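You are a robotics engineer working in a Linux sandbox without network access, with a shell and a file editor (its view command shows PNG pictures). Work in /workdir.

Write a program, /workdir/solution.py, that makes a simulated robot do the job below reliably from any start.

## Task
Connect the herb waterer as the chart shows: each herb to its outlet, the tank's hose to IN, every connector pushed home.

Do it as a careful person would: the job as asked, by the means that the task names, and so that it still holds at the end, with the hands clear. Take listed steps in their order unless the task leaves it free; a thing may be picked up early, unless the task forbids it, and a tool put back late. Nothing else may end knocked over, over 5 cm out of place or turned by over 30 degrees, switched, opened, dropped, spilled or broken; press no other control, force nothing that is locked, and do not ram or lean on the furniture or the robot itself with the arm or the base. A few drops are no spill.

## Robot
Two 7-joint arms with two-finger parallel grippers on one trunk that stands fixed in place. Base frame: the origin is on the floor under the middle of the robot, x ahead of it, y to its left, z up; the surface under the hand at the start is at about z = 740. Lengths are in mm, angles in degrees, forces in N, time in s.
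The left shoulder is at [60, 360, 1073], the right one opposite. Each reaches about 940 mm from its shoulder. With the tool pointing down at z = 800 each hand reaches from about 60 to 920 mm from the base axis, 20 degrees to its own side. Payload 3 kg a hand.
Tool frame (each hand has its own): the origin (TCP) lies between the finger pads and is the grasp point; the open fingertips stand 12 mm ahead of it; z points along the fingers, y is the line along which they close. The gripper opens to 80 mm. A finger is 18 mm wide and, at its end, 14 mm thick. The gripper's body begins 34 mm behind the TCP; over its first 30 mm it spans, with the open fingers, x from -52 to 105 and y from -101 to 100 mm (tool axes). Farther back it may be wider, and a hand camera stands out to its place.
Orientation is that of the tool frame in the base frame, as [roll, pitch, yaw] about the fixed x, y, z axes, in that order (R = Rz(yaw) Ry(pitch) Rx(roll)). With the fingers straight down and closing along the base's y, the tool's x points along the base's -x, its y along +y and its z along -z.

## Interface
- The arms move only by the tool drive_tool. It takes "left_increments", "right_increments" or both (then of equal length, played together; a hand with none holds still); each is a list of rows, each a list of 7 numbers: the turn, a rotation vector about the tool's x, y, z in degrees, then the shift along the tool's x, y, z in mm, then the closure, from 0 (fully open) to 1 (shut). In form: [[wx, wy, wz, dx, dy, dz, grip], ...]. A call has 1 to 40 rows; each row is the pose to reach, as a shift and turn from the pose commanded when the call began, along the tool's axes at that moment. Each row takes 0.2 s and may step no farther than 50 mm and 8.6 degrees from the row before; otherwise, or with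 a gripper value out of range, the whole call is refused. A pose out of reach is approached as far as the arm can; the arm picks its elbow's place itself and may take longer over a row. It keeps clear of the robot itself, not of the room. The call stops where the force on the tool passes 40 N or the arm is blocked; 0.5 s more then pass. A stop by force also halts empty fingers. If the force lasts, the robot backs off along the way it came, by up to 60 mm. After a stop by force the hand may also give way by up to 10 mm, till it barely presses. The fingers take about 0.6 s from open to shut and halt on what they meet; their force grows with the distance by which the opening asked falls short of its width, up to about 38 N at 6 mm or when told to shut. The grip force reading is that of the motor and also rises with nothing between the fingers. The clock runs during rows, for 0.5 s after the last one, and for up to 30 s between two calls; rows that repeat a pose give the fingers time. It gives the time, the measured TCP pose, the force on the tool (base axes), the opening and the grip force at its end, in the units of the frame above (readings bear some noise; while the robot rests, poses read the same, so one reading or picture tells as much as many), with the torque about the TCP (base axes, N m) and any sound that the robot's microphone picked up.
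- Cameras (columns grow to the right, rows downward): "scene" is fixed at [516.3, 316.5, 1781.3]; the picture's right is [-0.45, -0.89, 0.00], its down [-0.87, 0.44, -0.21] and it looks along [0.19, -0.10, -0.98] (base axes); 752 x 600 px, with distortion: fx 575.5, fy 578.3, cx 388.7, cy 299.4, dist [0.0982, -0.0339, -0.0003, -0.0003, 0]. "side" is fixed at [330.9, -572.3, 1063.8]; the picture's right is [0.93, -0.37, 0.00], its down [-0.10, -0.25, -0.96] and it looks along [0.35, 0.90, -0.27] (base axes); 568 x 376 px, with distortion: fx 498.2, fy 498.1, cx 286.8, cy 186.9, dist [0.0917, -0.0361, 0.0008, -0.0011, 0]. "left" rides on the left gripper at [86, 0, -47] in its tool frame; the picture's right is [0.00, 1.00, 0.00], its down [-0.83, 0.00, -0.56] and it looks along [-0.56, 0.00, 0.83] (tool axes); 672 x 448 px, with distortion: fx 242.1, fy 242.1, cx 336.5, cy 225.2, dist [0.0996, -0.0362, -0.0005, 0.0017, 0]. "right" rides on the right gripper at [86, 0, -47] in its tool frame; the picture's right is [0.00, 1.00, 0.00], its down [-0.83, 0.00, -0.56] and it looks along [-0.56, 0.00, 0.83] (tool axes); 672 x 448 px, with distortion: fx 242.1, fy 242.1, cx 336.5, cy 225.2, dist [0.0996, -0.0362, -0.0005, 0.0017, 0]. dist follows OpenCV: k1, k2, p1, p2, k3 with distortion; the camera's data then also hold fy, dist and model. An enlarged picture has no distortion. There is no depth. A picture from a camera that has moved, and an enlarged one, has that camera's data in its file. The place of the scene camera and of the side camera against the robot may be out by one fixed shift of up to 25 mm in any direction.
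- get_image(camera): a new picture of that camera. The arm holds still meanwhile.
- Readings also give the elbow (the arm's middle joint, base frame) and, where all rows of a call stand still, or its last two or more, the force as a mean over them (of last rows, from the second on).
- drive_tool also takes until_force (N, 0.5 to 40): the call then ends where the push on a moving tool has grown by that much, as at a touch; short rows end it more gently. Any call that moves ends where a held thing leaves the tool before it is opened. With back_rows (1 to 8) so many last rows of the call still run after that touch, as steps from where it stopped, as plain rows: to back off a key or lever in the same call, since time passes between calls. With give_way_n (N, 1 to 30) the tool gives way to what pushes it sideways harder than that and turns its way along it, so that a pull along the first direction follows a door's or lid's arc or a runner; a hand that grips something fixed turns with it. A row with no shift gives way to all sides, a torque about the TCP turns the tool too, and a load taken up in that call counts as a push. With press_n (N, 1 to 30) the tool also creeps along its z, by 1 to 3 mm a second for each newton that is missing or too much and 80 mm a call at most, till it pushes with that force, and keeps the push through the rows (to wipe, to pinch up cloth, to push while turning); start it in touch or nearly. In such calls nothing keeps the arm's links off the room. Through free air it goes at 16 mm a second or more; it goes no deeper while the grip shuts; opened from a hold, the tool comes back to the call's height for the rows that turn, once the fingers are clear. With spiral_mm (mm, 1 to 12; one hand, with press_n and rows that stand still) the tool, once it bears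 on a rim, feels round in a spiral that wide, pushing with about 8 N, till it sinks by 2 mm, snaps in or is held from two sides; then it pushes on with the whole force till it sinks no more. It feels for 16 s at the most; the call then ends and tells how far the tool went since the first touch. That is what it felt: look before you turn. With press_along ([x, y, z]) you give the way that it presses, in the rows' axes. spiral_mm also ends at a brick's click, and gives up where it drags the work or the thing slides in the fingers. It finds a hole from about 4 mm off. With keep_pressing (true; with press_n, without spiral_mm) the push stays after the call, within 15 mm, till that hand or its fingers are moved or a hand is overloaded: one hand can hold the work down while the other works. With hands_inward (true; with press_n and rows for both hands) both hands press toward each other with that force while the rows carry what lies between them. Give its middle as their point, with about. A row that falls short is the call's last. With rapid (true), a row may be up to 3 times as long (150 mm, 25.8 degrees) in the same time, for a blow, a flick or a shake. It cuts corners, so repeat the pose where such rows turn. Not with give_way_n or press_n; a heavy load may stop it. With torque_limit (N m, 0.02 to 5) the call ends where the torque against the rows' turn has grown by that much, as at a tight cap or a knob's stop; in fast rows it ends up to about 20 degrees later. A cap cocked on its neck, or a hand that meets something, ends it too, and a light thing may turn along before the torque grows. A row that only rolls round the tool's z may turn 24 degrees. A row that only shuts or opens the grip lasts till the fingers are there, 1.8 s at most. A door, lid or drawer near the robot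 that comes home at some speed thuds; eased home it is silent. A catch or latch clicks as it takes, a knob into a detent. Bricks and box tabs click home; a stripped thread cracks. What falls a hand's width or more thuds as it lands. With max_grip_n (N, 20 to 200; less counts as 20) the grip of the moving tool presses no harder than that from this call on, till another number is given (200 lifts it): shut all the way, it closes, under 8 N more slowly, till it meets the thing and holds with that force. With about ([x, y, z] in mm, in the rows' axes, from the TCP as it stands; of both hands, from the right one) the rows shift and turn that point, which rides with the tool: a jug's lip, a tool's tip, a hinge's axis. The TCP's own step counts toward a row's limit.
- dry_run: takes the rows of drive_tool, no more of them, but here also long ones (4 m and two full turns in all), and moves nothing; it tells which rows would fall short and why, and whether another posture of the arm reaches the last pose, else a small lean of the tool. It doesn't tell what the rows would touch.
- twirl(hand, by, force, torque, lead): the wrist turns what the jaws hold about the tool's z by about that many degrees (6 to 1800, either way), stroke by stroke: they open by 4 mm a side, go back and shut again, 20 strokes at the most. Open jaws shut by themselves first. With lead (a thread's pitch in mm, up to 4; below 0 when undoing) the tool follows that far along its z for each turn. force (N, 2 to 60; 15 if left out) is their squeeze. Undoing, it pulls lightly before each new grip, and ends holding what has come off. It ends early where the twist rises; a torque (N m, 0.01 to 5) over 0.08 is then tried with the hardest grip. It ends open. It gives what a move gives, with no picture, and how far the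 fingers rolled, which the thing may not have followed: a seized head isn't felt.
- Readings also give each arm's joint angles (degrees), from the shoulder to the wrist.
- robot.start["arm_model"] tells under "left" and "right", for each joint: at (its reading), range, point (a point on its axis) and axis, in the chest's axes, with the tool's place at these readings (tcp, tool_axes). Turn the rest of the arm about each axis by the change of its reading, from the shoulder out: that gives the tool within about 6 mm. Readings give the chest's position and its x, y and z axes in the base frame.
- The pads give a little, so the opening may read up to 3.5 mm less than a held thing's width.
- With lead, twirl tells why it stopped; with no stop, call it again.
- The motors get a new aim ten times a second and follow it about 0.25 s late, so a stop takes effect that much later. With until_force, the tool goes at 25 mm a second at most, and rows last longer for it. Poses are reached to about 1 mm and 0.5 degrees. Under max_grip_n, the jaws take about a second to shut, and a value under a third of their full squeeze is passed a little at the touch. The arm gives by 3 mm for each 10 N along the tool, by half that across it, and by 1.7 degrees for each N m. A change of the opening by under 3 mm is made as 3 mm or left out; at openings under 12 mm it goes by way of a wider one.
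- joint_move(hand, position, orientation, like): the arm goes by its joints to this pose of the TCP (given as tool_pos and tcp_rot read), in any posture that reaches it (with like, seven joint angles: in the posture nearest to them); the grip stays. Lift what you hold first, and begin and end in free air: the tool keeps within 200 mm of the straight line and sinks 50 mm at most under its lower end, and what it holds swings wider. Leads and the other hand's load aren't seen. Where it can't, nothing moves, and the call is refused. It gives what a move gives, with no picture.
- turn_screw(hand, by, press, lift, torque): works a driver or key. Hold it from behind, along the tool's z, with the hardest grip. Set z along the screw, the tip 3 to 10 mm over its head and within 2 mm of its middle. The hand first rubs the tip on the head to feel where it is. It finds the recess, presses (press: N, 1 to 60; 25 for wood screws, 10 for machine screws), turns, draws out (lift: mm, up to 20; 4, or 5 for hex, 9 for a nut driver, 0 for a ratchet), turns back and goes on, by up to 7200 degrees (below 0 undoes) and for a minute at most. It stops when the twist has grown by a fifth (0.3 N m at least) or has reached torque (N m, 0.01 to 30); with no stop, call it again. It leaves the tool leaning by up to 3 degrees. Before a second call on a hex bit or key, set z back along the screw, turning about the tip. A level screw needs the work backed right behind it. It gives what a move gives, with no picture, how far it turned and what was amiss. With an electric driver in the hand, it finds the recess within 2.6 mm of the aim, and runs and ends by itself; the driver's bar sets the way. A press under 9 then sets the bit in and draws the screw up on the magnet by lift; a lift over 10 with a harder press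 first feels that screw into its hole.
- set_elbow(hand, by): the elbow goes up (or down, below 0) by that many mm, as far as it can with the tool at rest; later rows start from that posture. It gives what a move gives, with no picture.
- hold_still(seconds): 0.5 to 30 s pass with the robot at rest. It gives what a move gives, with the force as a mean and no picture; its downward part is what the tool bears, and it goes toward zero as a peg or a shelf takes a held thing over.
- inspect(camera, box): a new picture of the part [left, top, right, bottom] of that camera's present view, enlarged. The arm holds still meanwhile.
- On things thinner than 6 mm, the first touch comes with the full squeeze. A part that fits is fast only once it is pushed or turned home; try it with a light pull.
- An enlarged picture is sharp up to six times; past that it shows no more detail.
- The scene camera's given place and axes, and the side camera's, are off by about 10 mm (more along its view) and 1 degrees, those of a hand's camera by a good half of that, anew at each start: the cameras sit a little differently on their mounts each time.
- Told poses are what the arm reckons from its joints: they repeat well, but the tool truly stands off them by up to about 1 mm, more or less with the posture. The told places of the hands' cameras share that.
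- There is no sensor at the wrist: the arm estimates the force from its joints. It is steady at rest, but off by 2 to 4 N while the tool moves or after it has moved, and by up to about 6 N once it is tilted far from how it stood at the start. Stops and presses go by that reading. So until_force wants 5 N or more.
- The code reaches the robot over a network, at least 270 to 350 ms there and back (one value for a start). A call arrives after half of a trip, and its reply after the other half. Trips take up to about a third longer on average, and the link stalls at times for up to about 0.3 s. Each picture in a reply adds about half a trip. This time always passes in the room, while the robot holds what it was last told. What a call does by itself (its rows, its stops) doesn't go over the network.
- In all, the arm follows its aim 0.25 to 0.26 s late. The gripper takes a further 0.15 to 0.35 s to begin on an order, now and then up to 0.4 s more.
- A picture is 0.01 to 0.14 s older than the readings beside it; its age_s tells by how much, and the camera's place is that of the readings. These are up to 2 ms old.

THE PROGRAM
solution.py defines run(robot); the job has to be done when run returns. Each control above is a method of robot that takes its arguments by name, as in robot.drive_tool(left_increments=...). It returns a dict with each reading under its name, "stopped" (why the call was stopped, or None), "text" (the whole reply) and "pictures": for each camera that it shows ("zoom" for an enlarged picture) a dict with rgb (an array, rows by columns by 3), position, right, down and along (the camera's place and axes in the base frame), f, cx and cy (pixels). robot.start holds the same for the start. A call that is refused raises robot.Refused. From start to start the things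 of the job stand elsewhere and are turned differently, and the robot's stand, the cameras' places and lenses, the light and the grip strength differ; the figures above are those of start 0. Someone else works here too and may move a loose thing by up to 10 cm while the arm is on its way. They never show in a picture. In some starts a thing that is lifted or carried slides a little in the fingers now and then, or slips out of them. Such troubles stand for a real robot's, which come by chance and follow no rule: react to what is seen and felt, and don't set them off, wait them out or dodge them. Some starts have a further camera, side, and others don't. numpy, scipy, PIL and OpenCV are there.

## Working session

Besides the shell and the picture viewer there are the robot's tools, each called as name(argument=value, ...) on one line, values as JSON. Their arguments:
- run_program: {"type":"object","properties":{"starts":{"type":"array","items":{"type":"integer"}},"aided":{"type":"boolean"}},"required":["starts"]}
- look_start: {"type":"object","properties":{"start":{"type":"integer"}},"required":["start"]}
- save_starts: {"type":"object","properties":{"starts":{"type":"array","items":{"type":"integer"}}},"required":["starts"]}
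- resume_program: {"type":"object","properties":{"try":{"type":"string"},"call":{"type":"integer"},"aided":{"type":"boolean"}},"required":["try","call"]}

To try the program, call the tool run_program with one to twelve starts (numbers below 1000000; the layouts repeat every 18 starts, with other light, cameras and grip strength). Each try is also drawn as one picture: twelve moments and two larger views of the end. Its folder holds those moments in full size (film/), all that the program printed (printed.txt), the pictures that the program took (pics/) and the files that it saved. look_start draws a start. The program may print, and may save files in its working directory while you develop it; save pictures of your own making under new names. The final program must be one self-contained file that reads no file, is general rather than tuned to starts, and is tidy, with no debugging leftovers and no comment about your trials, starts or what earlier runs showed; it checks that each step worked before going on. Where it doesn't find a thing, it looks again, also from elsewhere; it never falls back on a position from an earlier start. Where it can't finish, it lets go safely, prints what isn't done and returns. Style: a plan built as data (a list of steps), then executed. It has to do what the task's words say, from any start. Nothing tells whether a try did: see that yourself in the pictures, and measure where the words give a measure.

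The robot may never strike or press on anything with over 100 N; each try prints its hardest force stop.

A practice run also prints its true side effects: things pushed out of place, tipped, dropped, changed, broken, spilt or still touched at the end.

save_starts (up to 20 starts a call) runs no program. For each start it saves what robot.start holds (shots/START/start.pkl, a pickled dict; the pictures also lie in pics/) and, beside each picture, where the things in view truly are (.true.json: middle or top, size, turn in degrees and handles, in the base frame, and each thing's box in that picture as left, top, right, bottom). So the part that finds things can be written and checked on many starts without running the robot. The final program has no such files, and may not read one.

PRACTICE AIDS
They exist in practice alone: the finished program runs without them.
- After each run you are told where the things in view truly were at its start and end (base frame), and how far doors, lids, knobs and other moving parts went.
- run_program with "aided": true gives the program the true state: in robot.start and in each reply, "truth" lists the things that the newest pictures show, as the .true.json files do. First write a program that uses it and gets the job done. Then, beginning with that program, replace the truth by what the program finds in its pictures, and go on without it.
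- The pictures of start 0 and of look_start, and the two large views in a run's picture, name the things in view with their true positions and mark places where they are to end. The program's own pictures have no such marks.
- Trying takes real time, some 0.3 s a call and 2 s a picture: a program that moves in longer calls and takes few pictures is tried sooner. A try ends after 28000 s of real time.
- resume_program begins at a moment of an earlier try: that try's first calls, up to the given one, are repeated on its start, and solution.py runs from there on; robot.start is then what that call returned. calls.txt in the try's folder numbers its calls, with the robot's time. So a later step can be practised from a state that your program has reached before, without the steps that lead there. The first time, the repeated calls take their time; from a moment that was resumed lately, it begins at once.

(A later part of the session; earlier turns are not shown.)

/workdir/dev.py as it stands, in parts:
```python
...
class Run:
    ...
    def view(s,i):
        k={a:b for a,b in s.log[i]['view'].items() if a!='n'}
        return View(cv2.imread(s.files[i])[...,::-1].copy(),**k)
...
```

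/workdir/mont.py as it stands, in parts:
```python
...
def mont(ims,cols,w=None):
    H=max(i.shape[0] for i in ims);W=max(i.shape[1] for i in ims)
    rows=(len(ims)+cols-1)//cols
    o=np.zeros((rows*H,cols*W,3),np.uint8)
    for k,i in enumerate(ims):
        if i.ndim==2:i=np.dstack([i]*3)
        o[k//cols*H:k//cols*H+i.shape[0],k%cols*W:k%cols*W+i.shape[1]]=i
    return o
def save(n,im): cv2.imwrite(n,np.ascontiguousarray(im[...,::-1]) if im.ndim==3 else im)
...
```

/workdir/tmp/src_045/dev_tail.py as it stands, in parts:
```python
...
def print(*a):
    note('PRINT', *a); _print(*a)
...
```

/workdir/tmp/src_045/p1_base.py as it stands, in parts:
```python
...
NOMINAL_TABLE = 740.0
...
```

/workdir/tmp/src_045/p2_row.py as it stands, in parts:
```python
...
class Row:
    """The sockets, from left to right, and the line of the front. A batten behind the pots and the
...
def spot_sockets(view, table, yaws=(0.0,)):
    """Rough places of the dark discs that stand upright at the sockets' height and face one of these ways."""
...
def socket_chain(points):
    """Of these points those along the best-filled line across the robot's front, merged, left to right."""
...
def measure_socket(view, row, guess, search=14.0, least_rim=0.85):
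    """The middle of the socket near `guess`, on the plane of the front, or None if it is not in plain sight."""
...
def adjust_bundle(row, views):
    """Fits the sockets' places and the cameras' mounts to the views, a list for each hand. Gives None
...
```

```bash
cd /workdir; cat src/p6_skills.py | sed -n 420,790p
```

```text
                raise Trouble("the connector is not as it was seen")
            aim = grip.pose(connector)
            pose = replace(aim, yaw=pose.yaw + wrap(aim.yaw - pose.yaw))
            pose = pose.at_height(max(pose.position[2] - 0.5, self.row.table + grip.rise))
        arm.settle(pose.shifted(18 * UP))
        if arm.glide(pose, speed=30.0, until_force=12.0) and arm.pose.position[2] > pose.position[2] + 2.0:
            raise Trouble("the fingers came down on something")
        arm.set_opening(0.0)
        note("gripped", arm)
        grip.check()
        self.failed_at, self.trail = [], []
        return connector

    def tow(self, grip, *poses):
        """Moves what is gripped through poses, feeling for a pull. If that comes, it goes back the way it came."""
        arm = grip.arm
        for pose in poses:
            self.trail.append(arm.pose)
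            for _ in range(2):
                stopped = arm.glide(pose, speed=100.0, until_force=CAUGHT)
                note("tow", arm, stopped and stopped[:60]) if stopped else None
                grip.check()
                if not stopped:
                    break
            if stopped or np.linalg.norm(arm.force) > CAUGHT + 1.0:
                note("caught", arm)
                arm.glide(*self.trail[:0:-1], self.trail[0].shifted(2 * UP), speed=80.0)
                self.failed_at.append(self.trail[0].position)
                raise Trouble("the tube is caught")

    def carry(self, grip, pose):
        """Lifts a gripped connector and takes it to a pose, as near the boxes as the hand's body allows,
        so that its tube bows out no farther than it must."""
        arm, row = grip.arm, self.row
        start, goal = row.measure([arm.pose.position, pose.position])
        lead = np.clip(goal[1] - start[1], -50, 50) * (1.0 if start[0] < CARRY_OUT + 25 else 0.3)
        self.tow(grip, arm.pose.at_height(row.table + CARRY_HEIGHT))
        for out, detour in product(np.arange(CARRY_OUT, CARRY_OUT + 80, 15), (0, 1)):
            way = [replace(arm.pose, position=row.point(out, start[1] + lead, CARRY_HEIGHT)),
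                   *[replace(pose, position=row.point(out, goal[1], CARRY_HEIGHT))] * detour,
                   pose.at_height(row.table + CARRY_HEIGHT)]
            if all(self.hand_is_clear(a.toward(b, part), 8.0)
                   for a, b in zip(way, way[1:]) for part in np.arange(0, 0.9, 0.1)):
                break
        note("carry", out, detour)
        self.tow(grip, *way[:-1], pose)

    def sight(self, grip, held, socket):
        """Brings a connector before its socket and measures, from both sides, where the box stands now."""
        arm, home, box = grip.arm, self.home_of(socket, held.colour), self.box_of(socket)
        hover = held.pose_for(home).shifted(-40 * home.axis + 30 * UP)
        aside = 32 * self.row.left * np.sign((arm.pose.position - hover.position) @ self.row.left)
        self.carry(grip, hover.shifted(aside))
        views = [arm.look_at(home.point(FRONT), 1.4)]
        self.tow(grip, hover.shifted(-aside))
        views.append(arm.look_at(home.point(FRONT), 1.4))
        self.place_box(box, follow_box(self.row, box, self.free_sockets(box), views))
        note("box", self.row.sockets[socket] - home.point(FRONT), wrap(self.home_of(socket, "").yaw - home.yaw))

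    @staticmethod
    def check_hold(grip, held):
        """Looks how a connector is held now: its tube may have swung it between the fingers."""
        arm, guess = grip.arm, held.connector(grip.arm.pose)
        view = arm.look_at(guess.position, 3)
        connector, agreeing = fit_connector(guess, [view], [0.15, 1, 2, 0.5, 5, 1], root=root_of_tube(guess, view))
        note("held", connector.position - guess.position, wrap(connector.yaw - guess.yaw), connector.pitch, guess.pitch, agreeing)
        grip.check()
        if agreeing < 0.35 or abs(connector.pitch) > 22:
            raise Trouble("the connector has slipped in the fingers")
        return Held.of(connector, arm.pose)

    @staticmethod
    def push(arm, pose, axis, force):
        """Pushes along an axis to a pose and beyond, with this force at most; tells whether a snap was heard."""
        short = (pose.position - arm.pose.position) @ axis
        arm.shift(np.linspace(0, short + 24, 41)[1:, None] * axis, until_force=force)
        note("push", force, [l for l in arm.link.readings["text"].split("\n") if l.startswith("heard")], arm.pose.position - pose.position, arm.pose.tilt - pose.tilt, arm.force, arm.reading("moment"))
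        return "snap" in arm.link.readings["text"]

    def plug(self, grip, socket):
        """Takes a connector to a socket and pushes it in. Where the pin is seen to have missed, it aims anew."""
        arm, lying = grip.arm, self.take(grip)
        held = Held.of(lying, arm.pose)
        held = replace(held, position=held.position * [1, 0, 1])
        for _ in range(3):
            self.sight(grip, held, socket)
            held, home = self.check_hold(grip, held), self.home_of(socket, held.colour)
            pose = held.pose_for(home)
            arm.glide(pose.shifted(-18 * home.axis + 24 * UP), pose.shifted(-15 * home.axis), speed=60.0)
            if np.linalg.norm(arm.force) > 12.0:
                arm.glide(pose.shifted(-40 * home.axis + 40 * UP), speed=60.0)
                raise Trouble("something is in the hand's way before the socket")
            arm.settle(pose.shifted(-12 * home.axis))
            snapped = self.push(arm, pose, home.axis, 30.0)
            if not snapped:
                held = self.check_hold(grip, held)
            miss = held.connector(arm.pose).point(FRONT + PIN_LENGTH) - home.point(FRONT + PIN_LENGTH)
            note("miss", snapped, miss)
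            if snapped or (abs(miss[2]) < 3.0 and miss @ home.axis > 1.0 - PIN_LENGTH) or not self.draw_back(arm, home):
                self.plugged[socket] = home
                self.release(arm, home)
                return home
        raise Trouble("the pin does not go into the socket")

    @staticmethod
    def draw_back(arm, home):
        """Draws a connector back from its socket with a light pull, and tells whether it came."""
        arm.glide(arm.pose.shifted(-2 * home.axis))
        note("draw back", arm)
        return not arm.glide(arm.pose.shifted(-18 * home.axis), speed=15.0, until_force=6.0)

    @staticmethod
    def release(arm, home):
        """Lets go of a plugged connector."""
        arm.set_opening(GRIP_OPENING)
        arm.glide(arm.pose.shifted(25 * UP - 4 * home.axis), speed=50.0)

    def gap_at(self, arm, home):
        """Looks, if need be again from elsewhere, how far a plugged connector stands off its socket,
        and where that socket is now."""
        for back, height, tilt in ((45, 95, 10.0), (30, 125, 5.0)):
            pose = Pose(home.point(-back) + height * UP, home.yaw, tilt)
            if np.linalg.norm(arm.pose.position - pose.position) < 150:
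                arm.glide(arm.pose.at_height(max(arm.pose.position[2], home.position[2] + 60)), pose, speed=150.0)
            if not arm.is_at(pose, 6.0):
                self.park(arm)
                self.fly(arm, pose)
            found = gap_at_socket(arm.look_at(home.point(FRONT), 4), home)
            note("gap", found and found[0], found and found[1] - home.point(FRONT))
            if found:
                return found
        return None, None

    def seat(self, socket):
        """Makes sure that a plugged connector is home. One that is not hangs down a little, so it is
        gripped as it hangs, levelled and pushed again; if its pin is out, it is only taken away."""
        home, box = self.plugged[socket], self.box_of(socket)
        grip = Grip(home, DEEP - 1.0)
        grip.arm = arm = self.use(next((arm for arm in (self.active, *self.arms)
                                        if arm.posture_for(grip.pose().shifted(5 * home.axis))), self.active))
        arm.asked_opening = GRIP_OPENING
        for more_droop, force in ((0.0, 33.0), (1.0, 36.0), (-1.5, 38.0), (2.0, 38.0), (None, None)):
            gap, place = self.gap_at(arm, home)
            if gap is None:
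                break
            given_way = np.linalg.norm(place - home.point(FRONT))
            if given_way > 5.0:
                self.place_box(box, self.row.sockets[box] + place - self.row.sockets[socket])
            elif given_way > 2.0:
                home.position = place - FRONT * home.axis
            if gap < FLUSH:
                return
            if force is None:
                raise Trouble(f"the connector stays {gap:.1f} mm short of home")
            if given_way > 8.0 and gap < PIN_LENGTH:
                self.line_up()
                self.use(arm).asked_opening = GRIP_OPENING
                continue
            droop = more_droop + (np.clip(4.3 * gap, 3.0, 6.0) if gap < 3.0 else 3.0)
            face = home.point(FRONT - gap + 0.5)
            hanging = replace(home, position=face - FRONT * heading(home.yaw, droop), pitch=droop)
            start = replace(grip.pose(hanging), tilt=GRIP_TILT + droop)
            arm.move(start.shifted(30 * UP), speed=100.0)
            arm.glide(start, speed=30.0, until_force=12.0)
            arm.set_opening(0.0)
            note("regrip", arm)
            if gap > PIN_LENGTH + 1.5:
                break
            if grip.holds():
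                arm.glide(grip.pose().shifted((0.5 - gap) * home.axis))
                self.push(arm, grip.pose(), home.axis, force)
            self.release(arm, home)
        del self.plugged[socket]
        raise Trouble("the connector has not stayed in its socket")

    def let_go(self, arm, came_from=None):
        """Puts down whatever a hand may hold and raises it."""
        if 2.0 < arm.opening < 17.0 and arm.asked_opening == 0.0:
            out, along, height = self.row.measure(arm.pose.position)
            if height > 30:
                over_table = self.row.point(max(out, CARRY_OUT - 20), along, height)
                arm.glide(replace(arm.pose, position=over_table), speed=80.0)
                arm.glide(arm.pose.at_height(self.row.table + HIGH + 1.0), speed=60.0, until_force=12.0)
        arm.set_opening(max(GRIP_OPENING, arm.opening + 4.0))
        self.lift_off(arm, came_from or arm.pose)

    def lift_off(self, arm, came_from):
        """Raises an empty hand. It first goes back a little, for a tube that it has pushed clings to the fingers."""
        raised, way = arm.pose.shifted(20 * UP), (came_from.position - arm.pose.position) * [1, 1, 0]
        back = raised.shifted(way * 30 / max(np.linalg.norm(way), 30) + 5 * UP)
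        arm.glide(raised, back, back.at_height(max(back.position[2], self.row.table + 120)), speed=80.0)

    def rake(self, connector, arm, start):
        """Draws a connector that lies too near the boxes for the hand out toward the robot."""
        row = self.row
        stroke = np.clip(135 - row.measure(connector.position)[0], 25, 80) + 6
        self.raked_at.append((connector.position, start.position))
        arm.asked_opening = 0.0
        self.fly(arm, start.shifted(45 * UP))
        if arm.glide(start, speed=30.0, until_force=10.0) and arm.pose.position[2] > start.position[2] + 8.0:
            raise Trouble("the fingers came down on something")
        if arm.glide(arm.pose.shifted(-stroke * row.inward), speed=50.0, until_force=8.0):
            note("rake stopped", arm)
            arm.glide(arm.pose.toward(start.at_height(arm.pose.position[2]), 0.4), speed=50.0)
        self.lift_off(arm, start)

    def slide(self, arm, start, way):
        """Slides a connector over the table under the shut fingertips."""
        self.slid_to.append(start.position + way)
        arm.asked_opening = 0.0
        self.fly(arm, start.shifted(30 * UP))
        arm.settle(start.shifted(8 * UP))
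        arm.glide(start.shifted(-5 * UP), speed=15.0, until_force=7.0)
        arm.shift(np.r_[0, 0, 0, np.linspace(0, 1, 8)][:, None] * way, press_n=7.0)
        note("slid", arm)
        self.lift_off(arm, start)

    def relay(self, grip, new):
        """Lays a connector in a new place."""
        arm = grip.arm
        self.take(grip)
        pose = replace(grip.pose(new), yaw=arm.pose.yaw + wrap(new.yaw - grip.connector.yaw))
        lift = (10.0 if grip.on_tube else 25.0) * UP
        self.tow(grip, arm.pose.shifted(lift), pose.shifted(lift))
        arm.glide(pose.shifted(2.0 * UP), speed=30.0, until_force=12.0)
        self.let_go(arm, grip.pose())

    def move_aside(self, connector, grips, survey, socket=None, least=20.0):
        """Lays a connector in a free place, if one of the grips allows that, and tells whether it did."""
        for grip in islice(grips, 6):
            new = self.free_place(grip, survey, socket, least)
            if new:
                note("relay", socket, grip.arm.name, grip.rise, grip.back, grip.turn, bool(grip.on_tube), self.row.measure(grip.pose().position), self.row.measure(new.position), new.yaw)
                self.relay(grip, new)
                vars(connector).update(vars(new))
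                return True
        return False

    def pull_out(self, connector, socket, survey):
        """Pulls a connector out by its tube if the plugged hose lies over it, or would be hooked by it on
        its way to the socket; tells whether it did."""
        inlets = [place for place, each in self.plugged.items() if each.colour == "blue"]
        if not inlets or self.pulled_out_for.count(socket) >= 2:
            return False
        path = self.path_of(connector, survey)
        body = [connector.point(along) + HALF_WIDTH * UP for along in np.linspace(FRONT, TAIL, 10)]
        points = np.vstack([body, path[:50 if socket < inlets[0] else 0]])
        under = np.flatnonzero(sample(survey.blue.astype(np.float32), survey.pixels(points)) > 0.5)
        if not len(under):
            return False
        self.pulled_out_for.append(socket)
        grips = self.tube_grips(connector, path[max(under[-1] - len(body), 0) + 4:][:40])
        least = np.linalg.norm(points[under[-1]] - connector.point(FRONT + PIN_LENGTH)) + 40
        note("pull out", under, least)
        return self.move_aside(connector, self.workable(grips, survey), survey, socket, least)

    def make_ready(self, connector, socket, survey):
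        """Moves a connector that cannot be plugged in as it lies, or else the neighbour that hems it in."""
        beside_boxes = abs(connector.axis @ self.row.left) > 0.6 and self.row.measure(connector.position)[0] < 160
        if beside_boxes and not self.hand_is_clear(Grip(connector, HIGH).pose(), 7.0):
            start = self.rake_start(connector, survey)
            if start:
                note("rake", self.row.measure(start[1].position), start[0].name)
                self.rake(connector, *start)
                return
        body = np.array([connector.point(along) for along in (TAIL, 0.0, FRONT)])
        near = [each for each in survey.connectors if gap_to(each, body) < 30]
        for each in sorted(near, key=lambda each: gap_to(each, body)):
            if self.move_aside(each, self.any_grips(each, survey), survey, socket if each is connector else None):
                return
        self.failed_at, self.raked_at = [], []
        slide = self.best_slide(near, survey)
        if not slide:
            raise Trouble("there is no room to take the connector")
        note("slide", slide[0].name, self.row.measure(slide[1].position), slide[2])
        self.slide(*slide)

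    # Chores: each tells whether it found something to do.

    def push_box_back(self):
        """Pushes a box that stands out of line against the batten behind, so that it won't give way to a plug:
        at its middle, or at its outer end if it stands askew or is too heavy for that."""
        row = self.row
        outs = row.measure(row.sockets)[:, 0]
        for box in self.boxes:
            free, middle = self.free_sockets(box), row.sockets[box].mean(axis=0)
            if outs[box].max() < 4.0 or not free:
                continue
            askew = wrap(self.home_of(box[0], None).yaw - row.yaw)
            inner = min(free, key=lambda each: np.linalg.norm(row.sockets[each] - middle))
            for socket in [inner] * (abs(askew) < 6) + [max(free, key=outs.item)]:
                if socket not in self.pushed_back and (outs[socket] > 8.0 or self.pushed_back.isdisjoint(box)):
                    note("push back", box, socket, outs[box], askew)
                    self.pushed_back.add(socket)
                    self.shove(socket, row.yaw + askew - np.clip(askew, -7, 7), min(outs[socket], 45.0))
                    return True
        return False

    def shove(self, socket, yaw, distance):
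        """Pushes a box along a bearing, with the shut fingertips on one of its free sockets."""
        way = heading(yaw)
        touch = Pose(self.row.sockets[socket] - 14 * way + 4 * UP, yaw, 33.0)
        arm = next(iter(self.arms_for(touch.shifted(40 * way))), self.arms[0])
        arm.asked_opening = 0.0
        self.fly(arm, replace(touch, tilt=20.0).shifted(-25 * way + 40 * UP))
        arm.glide(touch.shifted(-10 * way), speed=80.0)
        for _ in range(3):
            self.push(arm, touch.shifted(distance * way), way, 33.0)
            if (arm.pose.position - touch.position) @ way > distance - 5.0:
                break
        arm.glide(replace(arm.pose, tilt=25.0).shifted(-20 * way + 10 * UP), speed=60.0)

    def line_up(self):
        """Looks where the boxes stand, and pushes those back that are out of line."""
        for _ in range(4):
            self.overlook()
            if not self.push_box_back():
                break

    def push_tank_back(self, survey):
        """Pushes the tank back, once and not far, if it leaves the hand no room at the socket beside it."""
        row, arm = self.row, self.arms[1]
        outs, alongs = survey.tank.T
        left = alongs.max(initial=-np.inf)
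        excess = outs[alongs > left - 40].max(initial=0.0) - TANK_LEEWAY
        if excess <= 0 or "tank" in self.pushed_back or len(row.sockets) - 1 in self.plugged:
            return False
        self.pushed_back.add("tank")
        touch = Pose(row.point(outs[alongs > left - 70].max() + 15, left - TANK_WIDTH / 2, 45), row.yaw, 39.0)
        arm.asked_opening = 0.0
        self.fly(arm, touch.shifted(-40 * row.inward + 50 * UP), flipped=touch.position[0] < 600)
        arm.glide(touch.shifted(-12 * row.inward), speed=60.0)
        arm.glide(touch.shifted(min(excess + 6, 42) * row.inward), speed=20.0, until_force=25.0)
        note("tank", excess, arm)
        arm.glide(arm.pose.shifted(-40 * row.inward + 20 * UP), speed=60.0)
        return True

    def haul_in(self, survey):
        """Draws in a tube whose connector hangs over the table's edge, by swinging it round its other end."""
        row, path = self.row, hanging_tube(survey, self.unpaired)
        for grip in self.workable(self.tube_grips(None, path[:-16]), survey) if path is not None else ():
            start, pivot = grip.arm.posture_for(grip.pose()).at_height(row.table + 35), path[-10]
            for turn in sorted(range(-100, 101, 10), key=abs):
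                arc = [replace(start, yaw=start.yaw + angle, position=pivot + Rotation.from_euler(
                    "z", angle, degrees=True).apply(start.position - pivot)) for angle in np.linspace(0, turn, 5)]
                out, along, _ = row.measure(arc[-1].position)
                ends_as = grip.arm.posture_for(arc[-1])
                in_reach = ends_as and abs(ends_as.yaw - arc[-1].yaw) < 1
                if out < CARRY_OUT and abs(along) < 430 and in_reach and self.hand_is_clear(arc[-1]):
                    note("haul", grip.arm.name, row.measure([pivot, start.position, arc[-1].position]).ravel(), start.yaw, turn)
                    self.take(grip)
                    grip.arm.glide(*arc, speed=70.0)
                    note("hauled", grip.arm)
                    self.let_go(grip.arm, arc[-2])
                    return True
        return False

    def clear_edge(self, survey, chosen):
        """Draws in a loose tube whose middle is over the table's edge, or an end that the tube with the
        chosen connector could sweep off."""
        for tube in self.loose_tubes(survey):
            reach = (self.row.measure(tube.points)[:, 0].max() if len(tube.path)
                     else reach_of(self.row, *(end.point(TAIL) for end in tube.ends)))
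            overhangs = reach > survey.edge - 3
            for end in sorted(tube.ends, key=lambda end: abs(self.row.measure(end.position)[1])):
                if overhangs or (chosen not in tube.ends and self.row.measure(end.position)[0] > survey.edge - 25):
                    if self.move_aside(end, (grip for grip in self.any_grips(end, survey) if not grip.on_tube), survey):
                        return True
        return False
```

```bash
cd /workdir; cat src/p2_row.py; cat dev.py; cat src/dev_tail.py
```

```text
# ----------------------------------------------------------------- sockets

@dataclass
class Row:
    """The sockets, from left to right, and the line of the front. A batten behind the pots and the
    waterer keeps them from standing behind that line, but they may stand out from it."""
    sockets: np.ndarray

    def __post_init__(self):
        behind = min(((self.sockets - a) @ unit(np.cross(a - b, UP)) for a, b in combinations(self.sockets, 2)),
                     key=lambda behind: np.abs(behind).sum() + 10 * np.maximum(behind - 1.5, 0).sum())
        in_line = self.sockets[np.abs(behind) < 2.5]
        along = np.linalg.svd((in_line - in_line.mean(axis=0))[:, :2], full_matrices=False)[2][0]
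        self.left = np.append(along, 0.0) * np.sign(along[1])
        self.inward = np.cross(self.left, UP)
        self.middle = in_line.mean(axis=0) + (self.sockets.mean(axis=0) - in_line.mean(axis=0)) @ self.left * self.left
        self.yaw = bearing(self.inward)
        self.table = float(np.median(self.sockets[:, 2])) - SOCKET_HEIGHT

    def point(self, out, along, height):
        """The point so far out from the front, left of the row's middle and over the table."""
        foot = np.append(self.middle[:2], self.table)
        return foot - out * self.inward + along * self.left + height * UP

    def measure(self, points):
        """The inverse of `point`."""
        return (np.asarray(points) - self.point(0, 0, 0)) @ np.array([-self.inward, self.left, UP]).T

    def front_at(self, along):
        """How far out the front really stands here: the boxes need not be quite in line."""
        outs, alongs, _ = self.measure(self.sockets[::-1]).T
        return np.interp(along, alongs, outs)


def spot_sockets(view, table, yaws=(0.0,)):
    """Rough places of the dark discs that stand upright at the sockets' height and face one of these ways."""
    value = cv2.GaussianBlur(view.rgb.max(axis=2), (0, 0), 0.7)
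    surround = cv2.morphologyEx(value, cv2.MORPH_CLOSE, disc_kernel(view.focal[0] / 25))
    contours, _ = cv2.findContours((value < 0.55 * surround).astype(np.uint8), cv2.RETR_LIST, cv2.CHAIN_APPROX_NONE)
    level = (table + SOCKET_HEIGHT) * UP
    found = []
    for contour in contours:
        pixels = contour[:, 0].astype(float)
        if len(pixels) < 16 or view.rays(pixels)[:, 2].max() > -0.2:
            continue
        middle, (short, long), _ = cv2.fitEllipse(contour)
        if not abs(cv2.contourArea(contour) / max(np.pi * short * long / 4, 1.0) - 1) < 0.08:
            continue
        place = view.on_plane(np.array(middle), level)
        radii = np.linalg.norm([view.on_plane(pixels, place, heading(yaw)) - place for yaw in yaws], axis=2)
        if np.any((np.abs(radii.mean(axis=1) - 9.5) < 2.0) & (radii.std(axis=1) < 1.8)):
            found.append(place)
    return found


def socket_chain(points):
    """Of these points those along the best-filled line across the robot's front, merged, left to right."""
    merged = []
    for point in points:
        if all(np.linalg.norm(point - other) > 20 for other in merged):
            merged.append(point)
    merged, most, chain = np.array(merged).reshape(-1, 3), 0, np.zeros((0, 3))
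    for a, b in product(merged, merged):
        if b[1] - a[1] > max(100.0, 1.5 * abs(b[0] - a[0])):
            aside = np.abs((merged - a) @ np.cross(unit(b - a), UP))
            if np.sum(aside < 6) > most:
                most, chain = np.sum(aside < 6), merged[aside < 110]
    chain = chain[np.argsort(-chain[:, 1])]
    return max(np.split(chain, np.flatnonzero(np.diff(chain[:, 1]) < -220) + 1), key=len)


def match_box(sockets, marks, sightings):
    """The places of a box's sockets after the least move that brings each one's mark, which is its disc
    or its connector, onto a sighting of that kind."""
    points = np.vstack([marks, sockets])
    turns = Rotation.from_euler("z", np.arange(-45, 45.1, 0.5)[:, None], degrees=True).as_matrix()
    trials = np.vstack([[points], *((points - mark) @ turns + place
                                    for mark, seen in zip(marks, sightings) for place in seen)])
    misses = sum(np.linalg.norm(trials[:, index, None] - seen, axis=2).min(axis=1, initial=10.0)
                 for index, seen in enumerate(sightings))
    moves = np.linalg.norm(trials - points, axis=2).mean(axis=1)
    return trials[np.argmin(misses + 0.12 * moves), len(marks):]


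def measure_socket(view, row, guess, search=14.0, least_rim=0.85):
    """The middle of the socket near `guess`, on the plane of the front, or None if it is not in plain sight."""
    if not view.shows(guess, 8.0) or unit(guess - view.position) @ row.inward < 0.4:
        return None
    reach, step = SOCKET_RADIUS + 4.0, 0.5
    half = reach + search
    grid = plane_grid(guess + half * (row.left + UP), -row.left, -UP, 2 * half + step, 2 * half + step, step)
    patch = view.resample(grid).max(axis=2).astype(np.float32)
    offsets = np.arange(-reach, reach + step / 2, step)
    template = (np.hypot(*np.meshgrid(offsets, offsets)) > SOCKET_RADIUS).astype(np.float32)
    _, match, _, (column, line) = cv2.minMaxLoc(cv2.matchTemplate(patch, template, cv2.TM_CCOEFF_NORMED))
    if match < 0.55:
        return None
    middle = grid[line + len(offsets) // 2, column + len(offsets) // 2]
    value = view.rgb.max(axis=2).astype(np.float32)
    spokes = ring(1.0, 48)
    radii = np.arange(6.5, 13.45, 0.1)
    for _ in range(2):
        points = middle + radii[None, :, None] * (spokes @ [row.left, UP])[:, None]
        profiles = sample(value, view.project(points))
        inner, outer = profiles[:, :12].mean(axis=1), profiles[:, -12:].mean(axis=1)
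        rise = np.maximum(outer - inner, 1.0)
        edges = radii[-1] + 0.05 - 0.1 * np.clip((profiles - inner[:, None]) / rise[:, None], 0, 1).sum(axis=1)
        good = (rise > 0.6 * np.percentile(rise, 70)) & view.shows(points[:, -1])
        terms = np.column_stack([np.ones(len(spokes)), spokes])
        for limit in (1.0, 0.6):
            if good.mean() < least_rim:
                return None
            circle = np.linalg.lstsq(terms[good], edges[good], rcond=None)[0]
            good &= np.abs(terms @ circle - edges) < limit
        middle = middle + circle[1:] @ [row.left, UP]
    return middle if good.mean() >= least_rim and abs(circle[0] - SOCKET_RADIUS) < 1.5 else None


def adjust_bundle(row, views):
    """Fits the sockets' places and the cameras' mounts to the views, a list for each hand. Gives None
    if the views are too few or do not agree."""
    hands = list(views)
    mounts, sockets = np.zeros((len(hands), 6)), row.sockets
    for _ in range(3):
        row, sightings = Row(sockets), []
        for hand, mount in enumerate(mounts):
            for view in views[hands[hand]]:
                mounted = view.remounted(mount)
                found = [(index, measure_socket(mounted, row, socket)) for index, socket in enumerate(sockets)]
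                found = [(index, place) for index, place in found if place is not None]
                if found:
                    indices, places = zip(*found)
                    rays = unit(np.array(places) - mounted.position) @ mounted.axes.T
                    sightings.append((hand, view, list(indices), rays))

        def errors(values, start=sockets, sightings=sightings):
            trial_mounts, trial = values[:mounts.size].reshape(-1, 6), values[mounts.size:].reshape(-1, 3)
            misses = [0.01 * (trial - start).ravel(), (trial_mounts * [0.02, 0.02, 0.02, 0.2, 0.2, 0.2]).ravel()]
            for hand, view, indices, rays in sightings:
                mounted = view.remounted(trial_mounts[hand])
                misses.append(np.cross((trial[indices] - mounted.position) @ mounted.axes.T, rays).ravel())
            return np.concatenate(misses)

        fit = least_squares(errors, np.concatenate([mounts.ravel(), sockets.ravel()]), loss="soft_l1", f_scale=0.5)
        mounts, sockets = fit.x[:mounts.size].reshape(-1, 6), fit.x[mounts.size:].reshape(-1, 3)
    counts = np.bincount([index for sighting in sightings for index in sighting[2]], minlength=len(sockets))
    fewest_views = min(sum(sighting[0] == hand for sighting in sightings) for hand in range(len(hands)))
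    if counts.min() < 2 or fewest_views < 5 or np.sqrt(np.mean(fit.fun ** 2)) > 1.0:
        return None
    return Row(sockets), dict(zip(hands, mounts))


def follow_box(row, box, free, views):
    """The places of a box's sockets, after it may have slid a little, from views of the free ones."""
    sockets = row.sockets[box]
    rays = []
    for view, index in product(views, free):
        place = measure_socket(view, row, row.sockets[index], least_rim=0.65)
        if place is not None:
            rays.append((box.index(index), view.position, unit(place - view.position)))
    if not rays:
        raise Trouble("the socket is not in sight")
    middle = sockets.mean(axis=0)

    def moved(change):
        return Rotation.from_euler("z", change[3], degrees=True).apply(sockets - middle) + middle + change[:3]

    def misses(change):
        return np.concatenate([np.cross(moved(change)[index] - eye, ray) for index, eye, ray in rays]
                              + [change * [0.05, 0.02, 0.05, 0.1]])

    change = least_squares(misses, np.zeros(4), loss="soft_l1", f_scale=0.5).x
    if abs(change[2]) > 4.0:
        raise Trouble("the sockets are not at their height")
    return moved(change)
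import pickle,glob,re,sys,os,time
from mont import mont,save
_parts=sorted(glob.glob('src/p*.py'))
for _p in _parts: exec(compile(open(_p).read(),_p,'exec'),globals())
np.set_printoptions(precision=1,suppress=True,linewidth=220)
class Run:
    def __init__(s,d):
        s.d=d if '/' in d else 'runs/'+d
        L=pickle.load(open(s.d+'/log.pkl','rb')); s.log=L['log']; s.notes=L['notes']
        s.files=[f for f in sorted(glob.glob(s.d+'/pics/*.png'),key=lambda f:int(os.path.basename(f).split('_')[0])) if not os.path.basename(f).startswith('000_') and re.search('_(left|right|zoom).png',f)]
        if len(s.files)!=len(s.log): s.files=s.files[len(s.files)-len(s.log):]
    def view(s,i):
        k={a:b for a,b in s.log[i]['view'].items() if a!='n'}
        return View(cv2.imread(s.files[i])[...,::-1].copy(),**k)
    def idx(s,tag): return [i for i,e in enumerate(s.log) if e['tag']==tag]
    def views(s,tag): return [s.view(i) for i in s.idx(tag)]
    def pose(s,i): return Pose(**s.log[i]['pose'])
def draw_survey(S,scale=1.4,extra=None):
    im=cv2.resize(S.rgb,None,fx=scale,fy=scale,interpolation=cv2.INTER_CUBIC)
    P=lambda p:tuple(np.round((S.pixels(p)+.5)*scale-.5).astype(int).tolist())
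    for k,c in enumerate(S.connectors):
        cv2.arrowedLine(im,P(c.point(0)),P(c.point(30)),(255,0,255),1,tipLength=.2); cv2.putText(im,str(k),P(c.point(42)),0,.5,(255,255,0),1)
    return im
def note(*a): pass
def draw_fit(c,v,size=70,px=400,extra=()):
    s=v.scale_at(c.position); m=v.project(c.position); k=px/(size*s)
    M=np.array([[-k,0,px/2+k*m[0]],[0,-k,px/2+k*m[1]]])
    im=cv2.warpAffine(v.rgb,M,(px,px),flags=cv2.INTER_CUBIC)
    for cc,col in [(c,(255,0,255))]+[(e,(255,255,0)) for e in extra]:
        for corners,_ in outlines(cc,v):
            cv2.polylines(im,[np.round(16*(corners@M[:,:2].T+M[:,2])).astype(np.int32)],True,col,1,cv2.LINE_AA,4)
    return im
def groups(r,tag):
    I=r.idx(tag); G=[]
    for i in I:
        if G and G[-1][-1]==i-1 and not (tag=='overlook' and len(G[-1])==5): G[-1].append(i)
        else: G.append([i])
    return G
BOXES=[[0,1,2],[3,4,5,6,7,8],[9,10]]
PAIRS=[(0,5),(1,7),(2,3),(9,6),(10,4)]
def state(r,k):
    """survey k of a run: views,row,plugged"""
    G=groups(r,'overlook')[k]; views=[r.view(i) for i in G]
    e=r.log[min(G[-1]+1,len(r.log)-1)]; e0=r.log[G[0]]
    row=Row(e['sockets'].copy()) if e['tag']!='overlook' else Row(e0['sockets'].copy())
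    pl={}
    for s,c in e0['plugged'].items():
        yaw=Row(row.sockets[next(b for b in BOXES if s in b)]).yaw
        pl[s]=Connector(c,row.sockets[s]-FRONT*heading(yaw),yaw)
    return views,row,pl
def open_ends(S,pl):
    return [pl[a] for p in PAIRS for a,b in (p,p[::-1]) if a in pl and b not in pl]+[c for c in S.connectors if c.colour=='green']

# ---- development only
import pickle, time, traceback, sys
np.set_printoptions(precision=1, suppress=True, linewidth=220)
LOG, NOTES, EVENTS, W = [], {}, [], [None]
_corrected = Arm.corrected
def _logged(self, picture):
    view = _corrected(self, picture)
    f = sys._getframe(2)
    while f.f_code.co_name.startswith('<'): f = f.f_back
    w = W[0]
    LOG.append(dict(hand=self.name, tag=f.f_code.co_name, view={k: v for k, v in vars(view).items() if k != 'rgb'},
                    pose=vars(self.pose), opening=self.opening, clock=self.link.readings.get('clock'), truth=self.link.readings.get('truth'),
                    calls=CALLS[0], sockets=None if w.row is None else w.row.sockets.copy(), plugged={k: c.colour for k, c in w.plugged.items()}))
    return view
Arm.corrected = _logged
CALLS = [0]
LIMIT = 2200
_call = Link.call
def _counted(self, control, **a):
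    CALLS[0] += 1
    if W[0].arms[0].link.readings['clock'] > LIMIT: raise SystemError('time limit')
    r = _call(self, control, **a)
    if control not in ('inspect', 'get_image'):
        h = 'right' if 'right_increments' in a or a.get('hand') == 'right' else 'left'
        extra = [l for l in r['text'].split('\n') if not l.startswith(('left_', 'right_', 'chest', 'clock', 'truth'))]
        f = sys._getframe(1); names = []
        while f and len(names) < 5: names.append(f.f_code.co_name); f = f.f_back
        TRACE.append(f"{CALLS[0]} t{r.get('clock')} {'<'.join(names)} {h} {r.get(h+'_tool_pos')} {r.get(h+'_tcp_rot')} F{r.get(h+'_force')} o{r.get(h+'_opening')} J{r.get(h+'_joint angles')} E{r.get(h+'_elbow')} {r.get('stopped')} {' '.join(extra)[:400]}")
    return r
TRACE = []
Link.call = _counted
def _fmt(x):
    if isinstance(x, Arm):
        return f"{x.name} {W[0].row.measure(x.pose.position)} {x.pose.angles} F{x.force} o{x.opening}"
    if isinstance(x, dict): return ' '.join(_fmt(v) for v in x.values())
    if isinstance(x, float): return f"{x:.2f}"
    return str(x)
def note(*a):
    line = f"[{CALLS[0]} p{len(LOG)} t{W[0].arms[0].link.readings['clock']:.0f}] " + ' '.join(_fmt(x) for x in a)
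    EVENTS.append(line)
_print = print
def print(*a):
    note('PRINT', *a); _print(*a)
_init = Worker.__init__
RESUME = None
def _winit(self, robot):
    W[0] = self
    if not RESUME:
        _init(self, robot)
        NOTES['first'] = {a.name: (vars(a.first_pose), vars(a.first_view)) for a in self.arms}
        return
    old = pickle.load(open(f'/workdir/runs/{RESUME[0]}/log.pkl', 'rb')); n = old['notes']
    s0 = pickle.load(open('/workdir/shots/0/start.pkl', 'rb'))
    robot.start['pictures'] = s0['pictures']
    _init(self, robot)
    for a in self.arms:
        a.mount = n['mounts'][a.name]
        if 'first' in n: a.first_pose, a.first_view = Pose(**n['first'][a.name][0]), View(**n['first'][a.name][1])
        else: a.first_pose = Pose(np.zeros(3))
        if a.opening < 17: a.asked_opening = 0.0
    NOTES['first'] = {a.name: (vars(a.first_pose), vars(a.first_view)) for a in self.arms}
    self.row, self.boxes = Row(n['sockets'].copy()), [[0, 1, 2], [3, 4, 5, 6, 7, 8], [9, 10]]
    last = [e for e in old['log'] if e['calls'] <= RESUME[1]][-1]
    self.active = self.arms[last['hand'] == 'right']
    if 'sockets' in last: self.row.sockets[:] = last['sockets']
    self.plugged = {k: self.home_of(k, c) for k, c in last['plugged'].items()}
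    self.find_sockets = lambda: None
    self.read_chart = lambda: ([(0, 5), (1, 7), (2, 3), (9, 6), (10, 4)], 8)
    CALLS[0] = RESUME[1]
Worker.__init__ = _winit
_run = run
EXPERIMENT = None
def run(robot):
    try:
        (EXPERIMENT or _run)(robot)
    except Exception:
        print(traceback.format_exc())
    finally:
        w = W[0]
        if w.row is not None: NOTES.update(sockets=next((e['sockets'] for e in LOG if e['sockets'] is not None), w.row.sockets), mounts={a.name: a.mount for a in w.arms})
        pickle.dump(dict(log=LOG, notes=NOTES), open('log.pkl', 'wb'))
        open('trace.txt', 'w').write('\n'.join(TRACE) + '\n')
        open('events.txt', 'w').write('\n'.join(EVENTS) + '\n')
```

```bash
cd /workdir; cat > /tmp/c1.py <<'EOF'
import sys
sys.path.insert(0,'/workdir')
from dev import *
r=Run('045_start245')
print(len(r.log),[ (e['tag'],e['hand'][0]) for e in r.log][:8])
views=[r.view(i) for i in range(3)]
pts=[p for v in views for p in spot_sockets(v,NOMINAL_TABLE)]
line=socket_chain(pts)
print(line)
n0=3
while len(r.log)-n0>54: n0+=3
print('n0',n0)
if n0>3:
    views=[r.view(i) for i in range(n0-3,n0)]
    line=socket_chain([p for v in views for p in spot_sockets(v,NOMINAL_TABLE)]); print(line)
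row=Row(line)
for i in range(n0,len(r.log)):
    v=r.view(i)
    print(i,r.log[i]['hand'],[k for k,s in enumerate(row.sockets) if measure_socket(v,row,s) is not None])
save(mont([v.rgb for v in views]+[r.view(i).rgb for i in (n0,n0+7,n0+9,n0+16,n0+17,n0+10)],3),'tmp/a.png')
EOF
python /tmp/c1.py; cat mont.py; grep -n "truth" -c runs/045_start245/*.txt
```

```text
57 [('find_sockets', 'l'), ('find_sockets', 'l'), ('find_sockets', 'l'), ('find_sockets', 'l'), ('find_sockets', 'l'), ('find_sockets', 'l'), ('find_sockets', 'l'), ('find_sockets', 'l')]
[[ 728.6  428.5  780. ]
 [ 736.1  333.1  780. ]
 [ 743.8  238.3  780. ]
 [ 757.5  151.8  780. ]
 [ 757.5  115.8  780. ]
 [ 757.3   79.9  780. ]
 [ 757.1   43.9  780. ]
 [ 756.9    8.2  780. ]
 [ 756.7  -37.2  780. ]
 [ 756.3 -117.3  780. ]
 [ 755.8 -211.   780. ]]
n0 3
3 left [2, 3, 4, 5, 6, 9]
4 left [0, 1, 3, 4, 5, 8, 9]
5 left [4, 5, 7, 8]
6 left [0, 1, 2, 3]
7 left [1, 3, 4, 5, 6, 7, 8, 9]
8 left [1, 3, 4, 7]
9 left [1, 2, 4, 5, 6]
10 left [0, 1, 2, 3, 4, 5, 6]
11 left [0, 3, 4]
12 right []
13 right []
14 right [3, 4, 5, 6, 7, 8, 9, 10]
15 right [4, 5, 6, 7]
16 right [9, 10]
17 right [4, 5, 6, 7, 10]
18 right [7, 8]
19 right [5, 6, 7]
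20 right [6, 7, 8]
21 left [2, 3, 4, 5, 8, 9]
22 left [0, 2, 3, 4, 7, 8]
23 left [3, 4, 6, 7, 8]
24 left [0, 1, 2]
25 left [3, 4, 5, 6, 7, 8, 9]
26 left [1, 2, 3, 6]
27 left [0, 3, 4, 5, 6, 7]
28 left [0, 1, 3, 4, 5]
29 left [3]
30 right []
31 right []
32 right [3, 4, 5, 6, 7, 8, 9]
33 right [4, 5, 6, 7]
34 right [8, 9, 10]
35 right [4, 5, 9, 10]
36 right [6, 7, 8]
37 right [4, 5, 6, 7]
38 right [5, 6, 7]
39 left [3, 4, 5, 6, 7, 9]
40 left [1, 3, 4, 5, 6, 9, 10]
41 left [4, 6, 7, 8, 9]
42 left [1, 2, 3, 4, 5]
43 left [3, 4, 5, 6, 7, 8, 9, 10]
44 left [2, 3, 4, 5, 8]
45 left [1, 3, 4, 6]
46 left [0, 1, 2, 3, 5, 6]
47 left [0, 1, 3, 4, 5]
48 right []
49 right []
50 right [4, 5, 6, 7, 8, 9, 10]
51 right [4, 5, 6, 7]
52 right [7]
53 right [5, 6, 7]
54 right [8]
55 right [6, 7, 8]
56 right [7, 8]
import pickle,cv2,numpy as np,sys
def load(s): return pickle.load(open(f'shots/{s}/start.pkl','rb'))
def mont(ims,cols,w=None):
    H=max(i.shape[0] for i in ims);W=max(i.shape[1] for i in ims)
    rows=(len(ims)+cols-1)//cols
    o=np.zeros((rows*H,cols*W,3),np.uint8)
    for k,i in enumerate(ims):
        if i.ndim==2:i=np.dstack([i]*3)
        o[k//cols*H:k//cols*H+i.shape[0],k%cols*W:k%cols*W+i.shape[1]]=i
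    return o
def save(n,im): cv2.imwrite(n,np.ascontiguousarray(im[...,::-1]) if im.ndim==3 else im)
if __name__=='__main__':
    for g in range(3):
        ims=[]
        for s in range(g*6,g*6+6):
            im=load(s)['pictures']['scene']['rgb'].copy();cv2.putText(im,str(s),(10,30),0,1,(255,0,0),2);ims.append(im)
        save(f'tmp/scene{g}.png',mont(ims,3))
    for s in range(18):
        d=load(s);print(s,d['left_tool_pos'],d['right_tool_pos'],d['left_tcp_rot'],d['right_tcp_rot'],d['chest position'],list(d['pictures']),d['pictures']['scene']['position'],d['pictures']['scene']['rgb'].shape,d['pictures']['scene']['f'],d['pictures']['left']['rgb'].shape,d['pictures']['left']['f'])
runs/045_start245/calls.txt:0
runs/045_start245/events.txt:0
runs/045_start245/printed.txt:0
runs/045_start245/trace.txt:0Traceback (most recent call last):
  File "/tmp/c1.py", line 20, in <module>
    save(mont([v.rgb for v in views]+[r.view(i).rgb for i in (n0,n0+7,n0+9,n0+16,n0+17,n0+10)],3),'tmp/a.png')
    ~~~~^^^^^^^^^^^^^^^^^^^^^^^^^^^^^^^^^^^^^^^^^^^^^^^^^^^^^^^^^^^^^^^^^^^^^^^^^^^^^^^^^^^^^^^^^^^^^^^^^^^^^^
  File "/workdir/mont.py", line 11, in save
    def save(n,im): cv2.imwrite(n,np.ascontiguousarray(im[...,::-1]) if im.ndim==3 else im)
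                                                                        ^^^^^^^
AttributeError: 'str' object has no attribute 'ndim'
```

```bash
cd /workdir; cat > /tmp/c1.py <<'EOF'
import sys
sys.path.insert(0,'/workdir')
from dev import *
import dev,inspect
r=Run('045_start245')
views=[r.view(i) for i in range(3)]
line=socket_chain([p for v in views for p in spot_sockets(v,NOMINAL_TABLE)])
row=Row(line)
src=open('src/p2_row.py').read()
src=src.replace("    counts = np.bincount(","        print(mounts,sockets.T,np.sqrt(np.mean(fit.fun**2)),sum(len(s[2]) for s in sightings))\n    counts = np.bincount(").replace("    if counts.min() < 2","    print(counts,fewest_views)\n    if counts.min() < 2")
exec(src,vars(dev))
V={'left':[],'right':[]}
for i in range(3,21): V[r.log[i]['hand']].append(r.view(i))
print(dev.adjust_bundle(row,V) is None)
save('tmp/a.png',mont([r.view(i).rgb for i in (3,10,11,12,13,14,19,20,16)],3))
EOF
python /tmp/c1.py; head -c 1500 runs/045_start245/trace.txt; cat runs/045_start245/printed.txt
```

```text
[[-11.    8.1 -10.1   0.7   1.4  -1. ]
 [ -2.1  -4.6  11.6  -0.5   2.1   0.5]] [[ 739.1  751.9  763.2  760.3  748.8  748.   749.1  752.8  752.4  784.8  786.9]
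 [ 437.8  338.8  240.9  147.7  114.6   80.9   47.8   13.2  -28.4 -134.3 -234.9]
 [ 779.3  777.8  776.5  787.5  793.3  793.3  792.6  790.3  791.4  772.4  771. ]] 3.1777536908670307 75
[[ -9.4   4.6 -11.4   0.1   1.3  -0.7]
 [  5.1  -0.7   8.9   0.3   0.3  -0.1]] [[ 740.4  753.6  763.5  774.5  743.3  744.   749.9  750.9  751.3  780.2  781.9]
 [ 439.3  341.2  241.7  147.9  116.1   83.4   45.2   12.8  -27.8 -131.9 -232.1]
 [ 780.2  777.8  777.1  779.2  797.   795.8  790.9  788.9  790.6  776.1  775.7]] 2.3666606747459573 90
[[ -2.5   3.4 -12.8  -0.5   0.1  -0.2]
 [  3.9   0.4   6.5   0.3   0.1   0.1]] [[ 745.9  755.7  764.8  779.8  745.2  745.5  743.5  750.2  751.9  779.3  779.7]
 [ 440.   340.7  241.2  149.7  116.6   83.    48.    10.5  -29.3 -134.4 -234.3]
 [ 779.5  778.8  778.6  778.7  798.7  798.7  798.1  791.6  792.7  778.7  778.7]] 1.9972919754394685 87
[ 5  8  8 14  4  4 10  8  6 13  7] 9
True
1 t2.2 swing<park<use<find_sockets<run right [349.8, -430.0, 1079.8] [-179.8, 0.2, -179.9] F[2.9, 1.9, 0.4] o79.9 J[-14.6, -47.8, 1.0, 158.7, 0.7, 68.8, -14.3] E[-113.1, -314.0, 1345.9] None 
2 t4.3 swing<find_sockets<run<run<<module> left [399.6, 130.1, 1050.1] [180.0, 9.8, -179.9] F[0.5, 0.2, -0.2] o79.9 J[34.8, -26.8, 1.1, 151.3, -7.1, 47.7, 40.3] E[3.2, 397.9, 1392.1] None 
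6 t8.4 swing<find_sockets<run<run<<module> left [627.8, 154.8, 909.8] [-179.9, -20.0, 179.8] F[0.6, 0.0, 2.1] o79.9 J[12.0, 31.1, 7.1, 96.7, 2.8, 71.5, 17.2] E[286.0, 302.0, 1300.9] None 
8 t10.6 swing<find_sockets<run<run<<module> left [617.5, 154.5, 889.8] [180.0, -0.2, 179.6] F[0.8, 0.6, -0.4] o79.9 J[20.4, 22.0, -0.2, 117.4, 0.2, 40.8, 19.6] E[242.9, 292.0, 1335.3] None 
10 t13.4 swing<find_sockets<run<run<<module> left [627.3, 34.5, 870.1] [179.9, 10.0, -145.1] F[1.7, 1.1, -0.1] o79.9 J[34.8, 31.3, -3.8, 106.7, -11.5, 38.7, 75.3] E[255.9, 231.1, 1300.0] None 
12 t15.7 swing<find_sockets<run<run<<module> left [627.1, 154.2, 880.1] [154.8, 8.8, 175.6] F[0.0, -0.1, -2.3] o79.9 J[49.4, 28.3, -25.5, 114.3, -21.7, 43.8, 40.3] E[227.0, 220.0, 1316.2] None 
14 t18.8 swing<find_sockets<run<run<<module> left [627.1, 154.3, 880.0] [-154.7, 9.0, -176.1] F[1.9, 0.5, -1.3] o79.9 J[-8.5, 23.9, 27.8, 125.9, 32.8, 18.6, -12.3] E[257.8, 351.0, 1331.9] None 
16 t21.7 swing<find_sockets<run<run<<module> left [657.0, 154.0, 839.7] [179.7, 20.0, 179.7] F[0.3, 0.3, -1.5] o79.9 J[18.8, 29.7, -1.6, 120.9, -27.6, 11.7, 43.Not done: the views of the sockets do not agree
```

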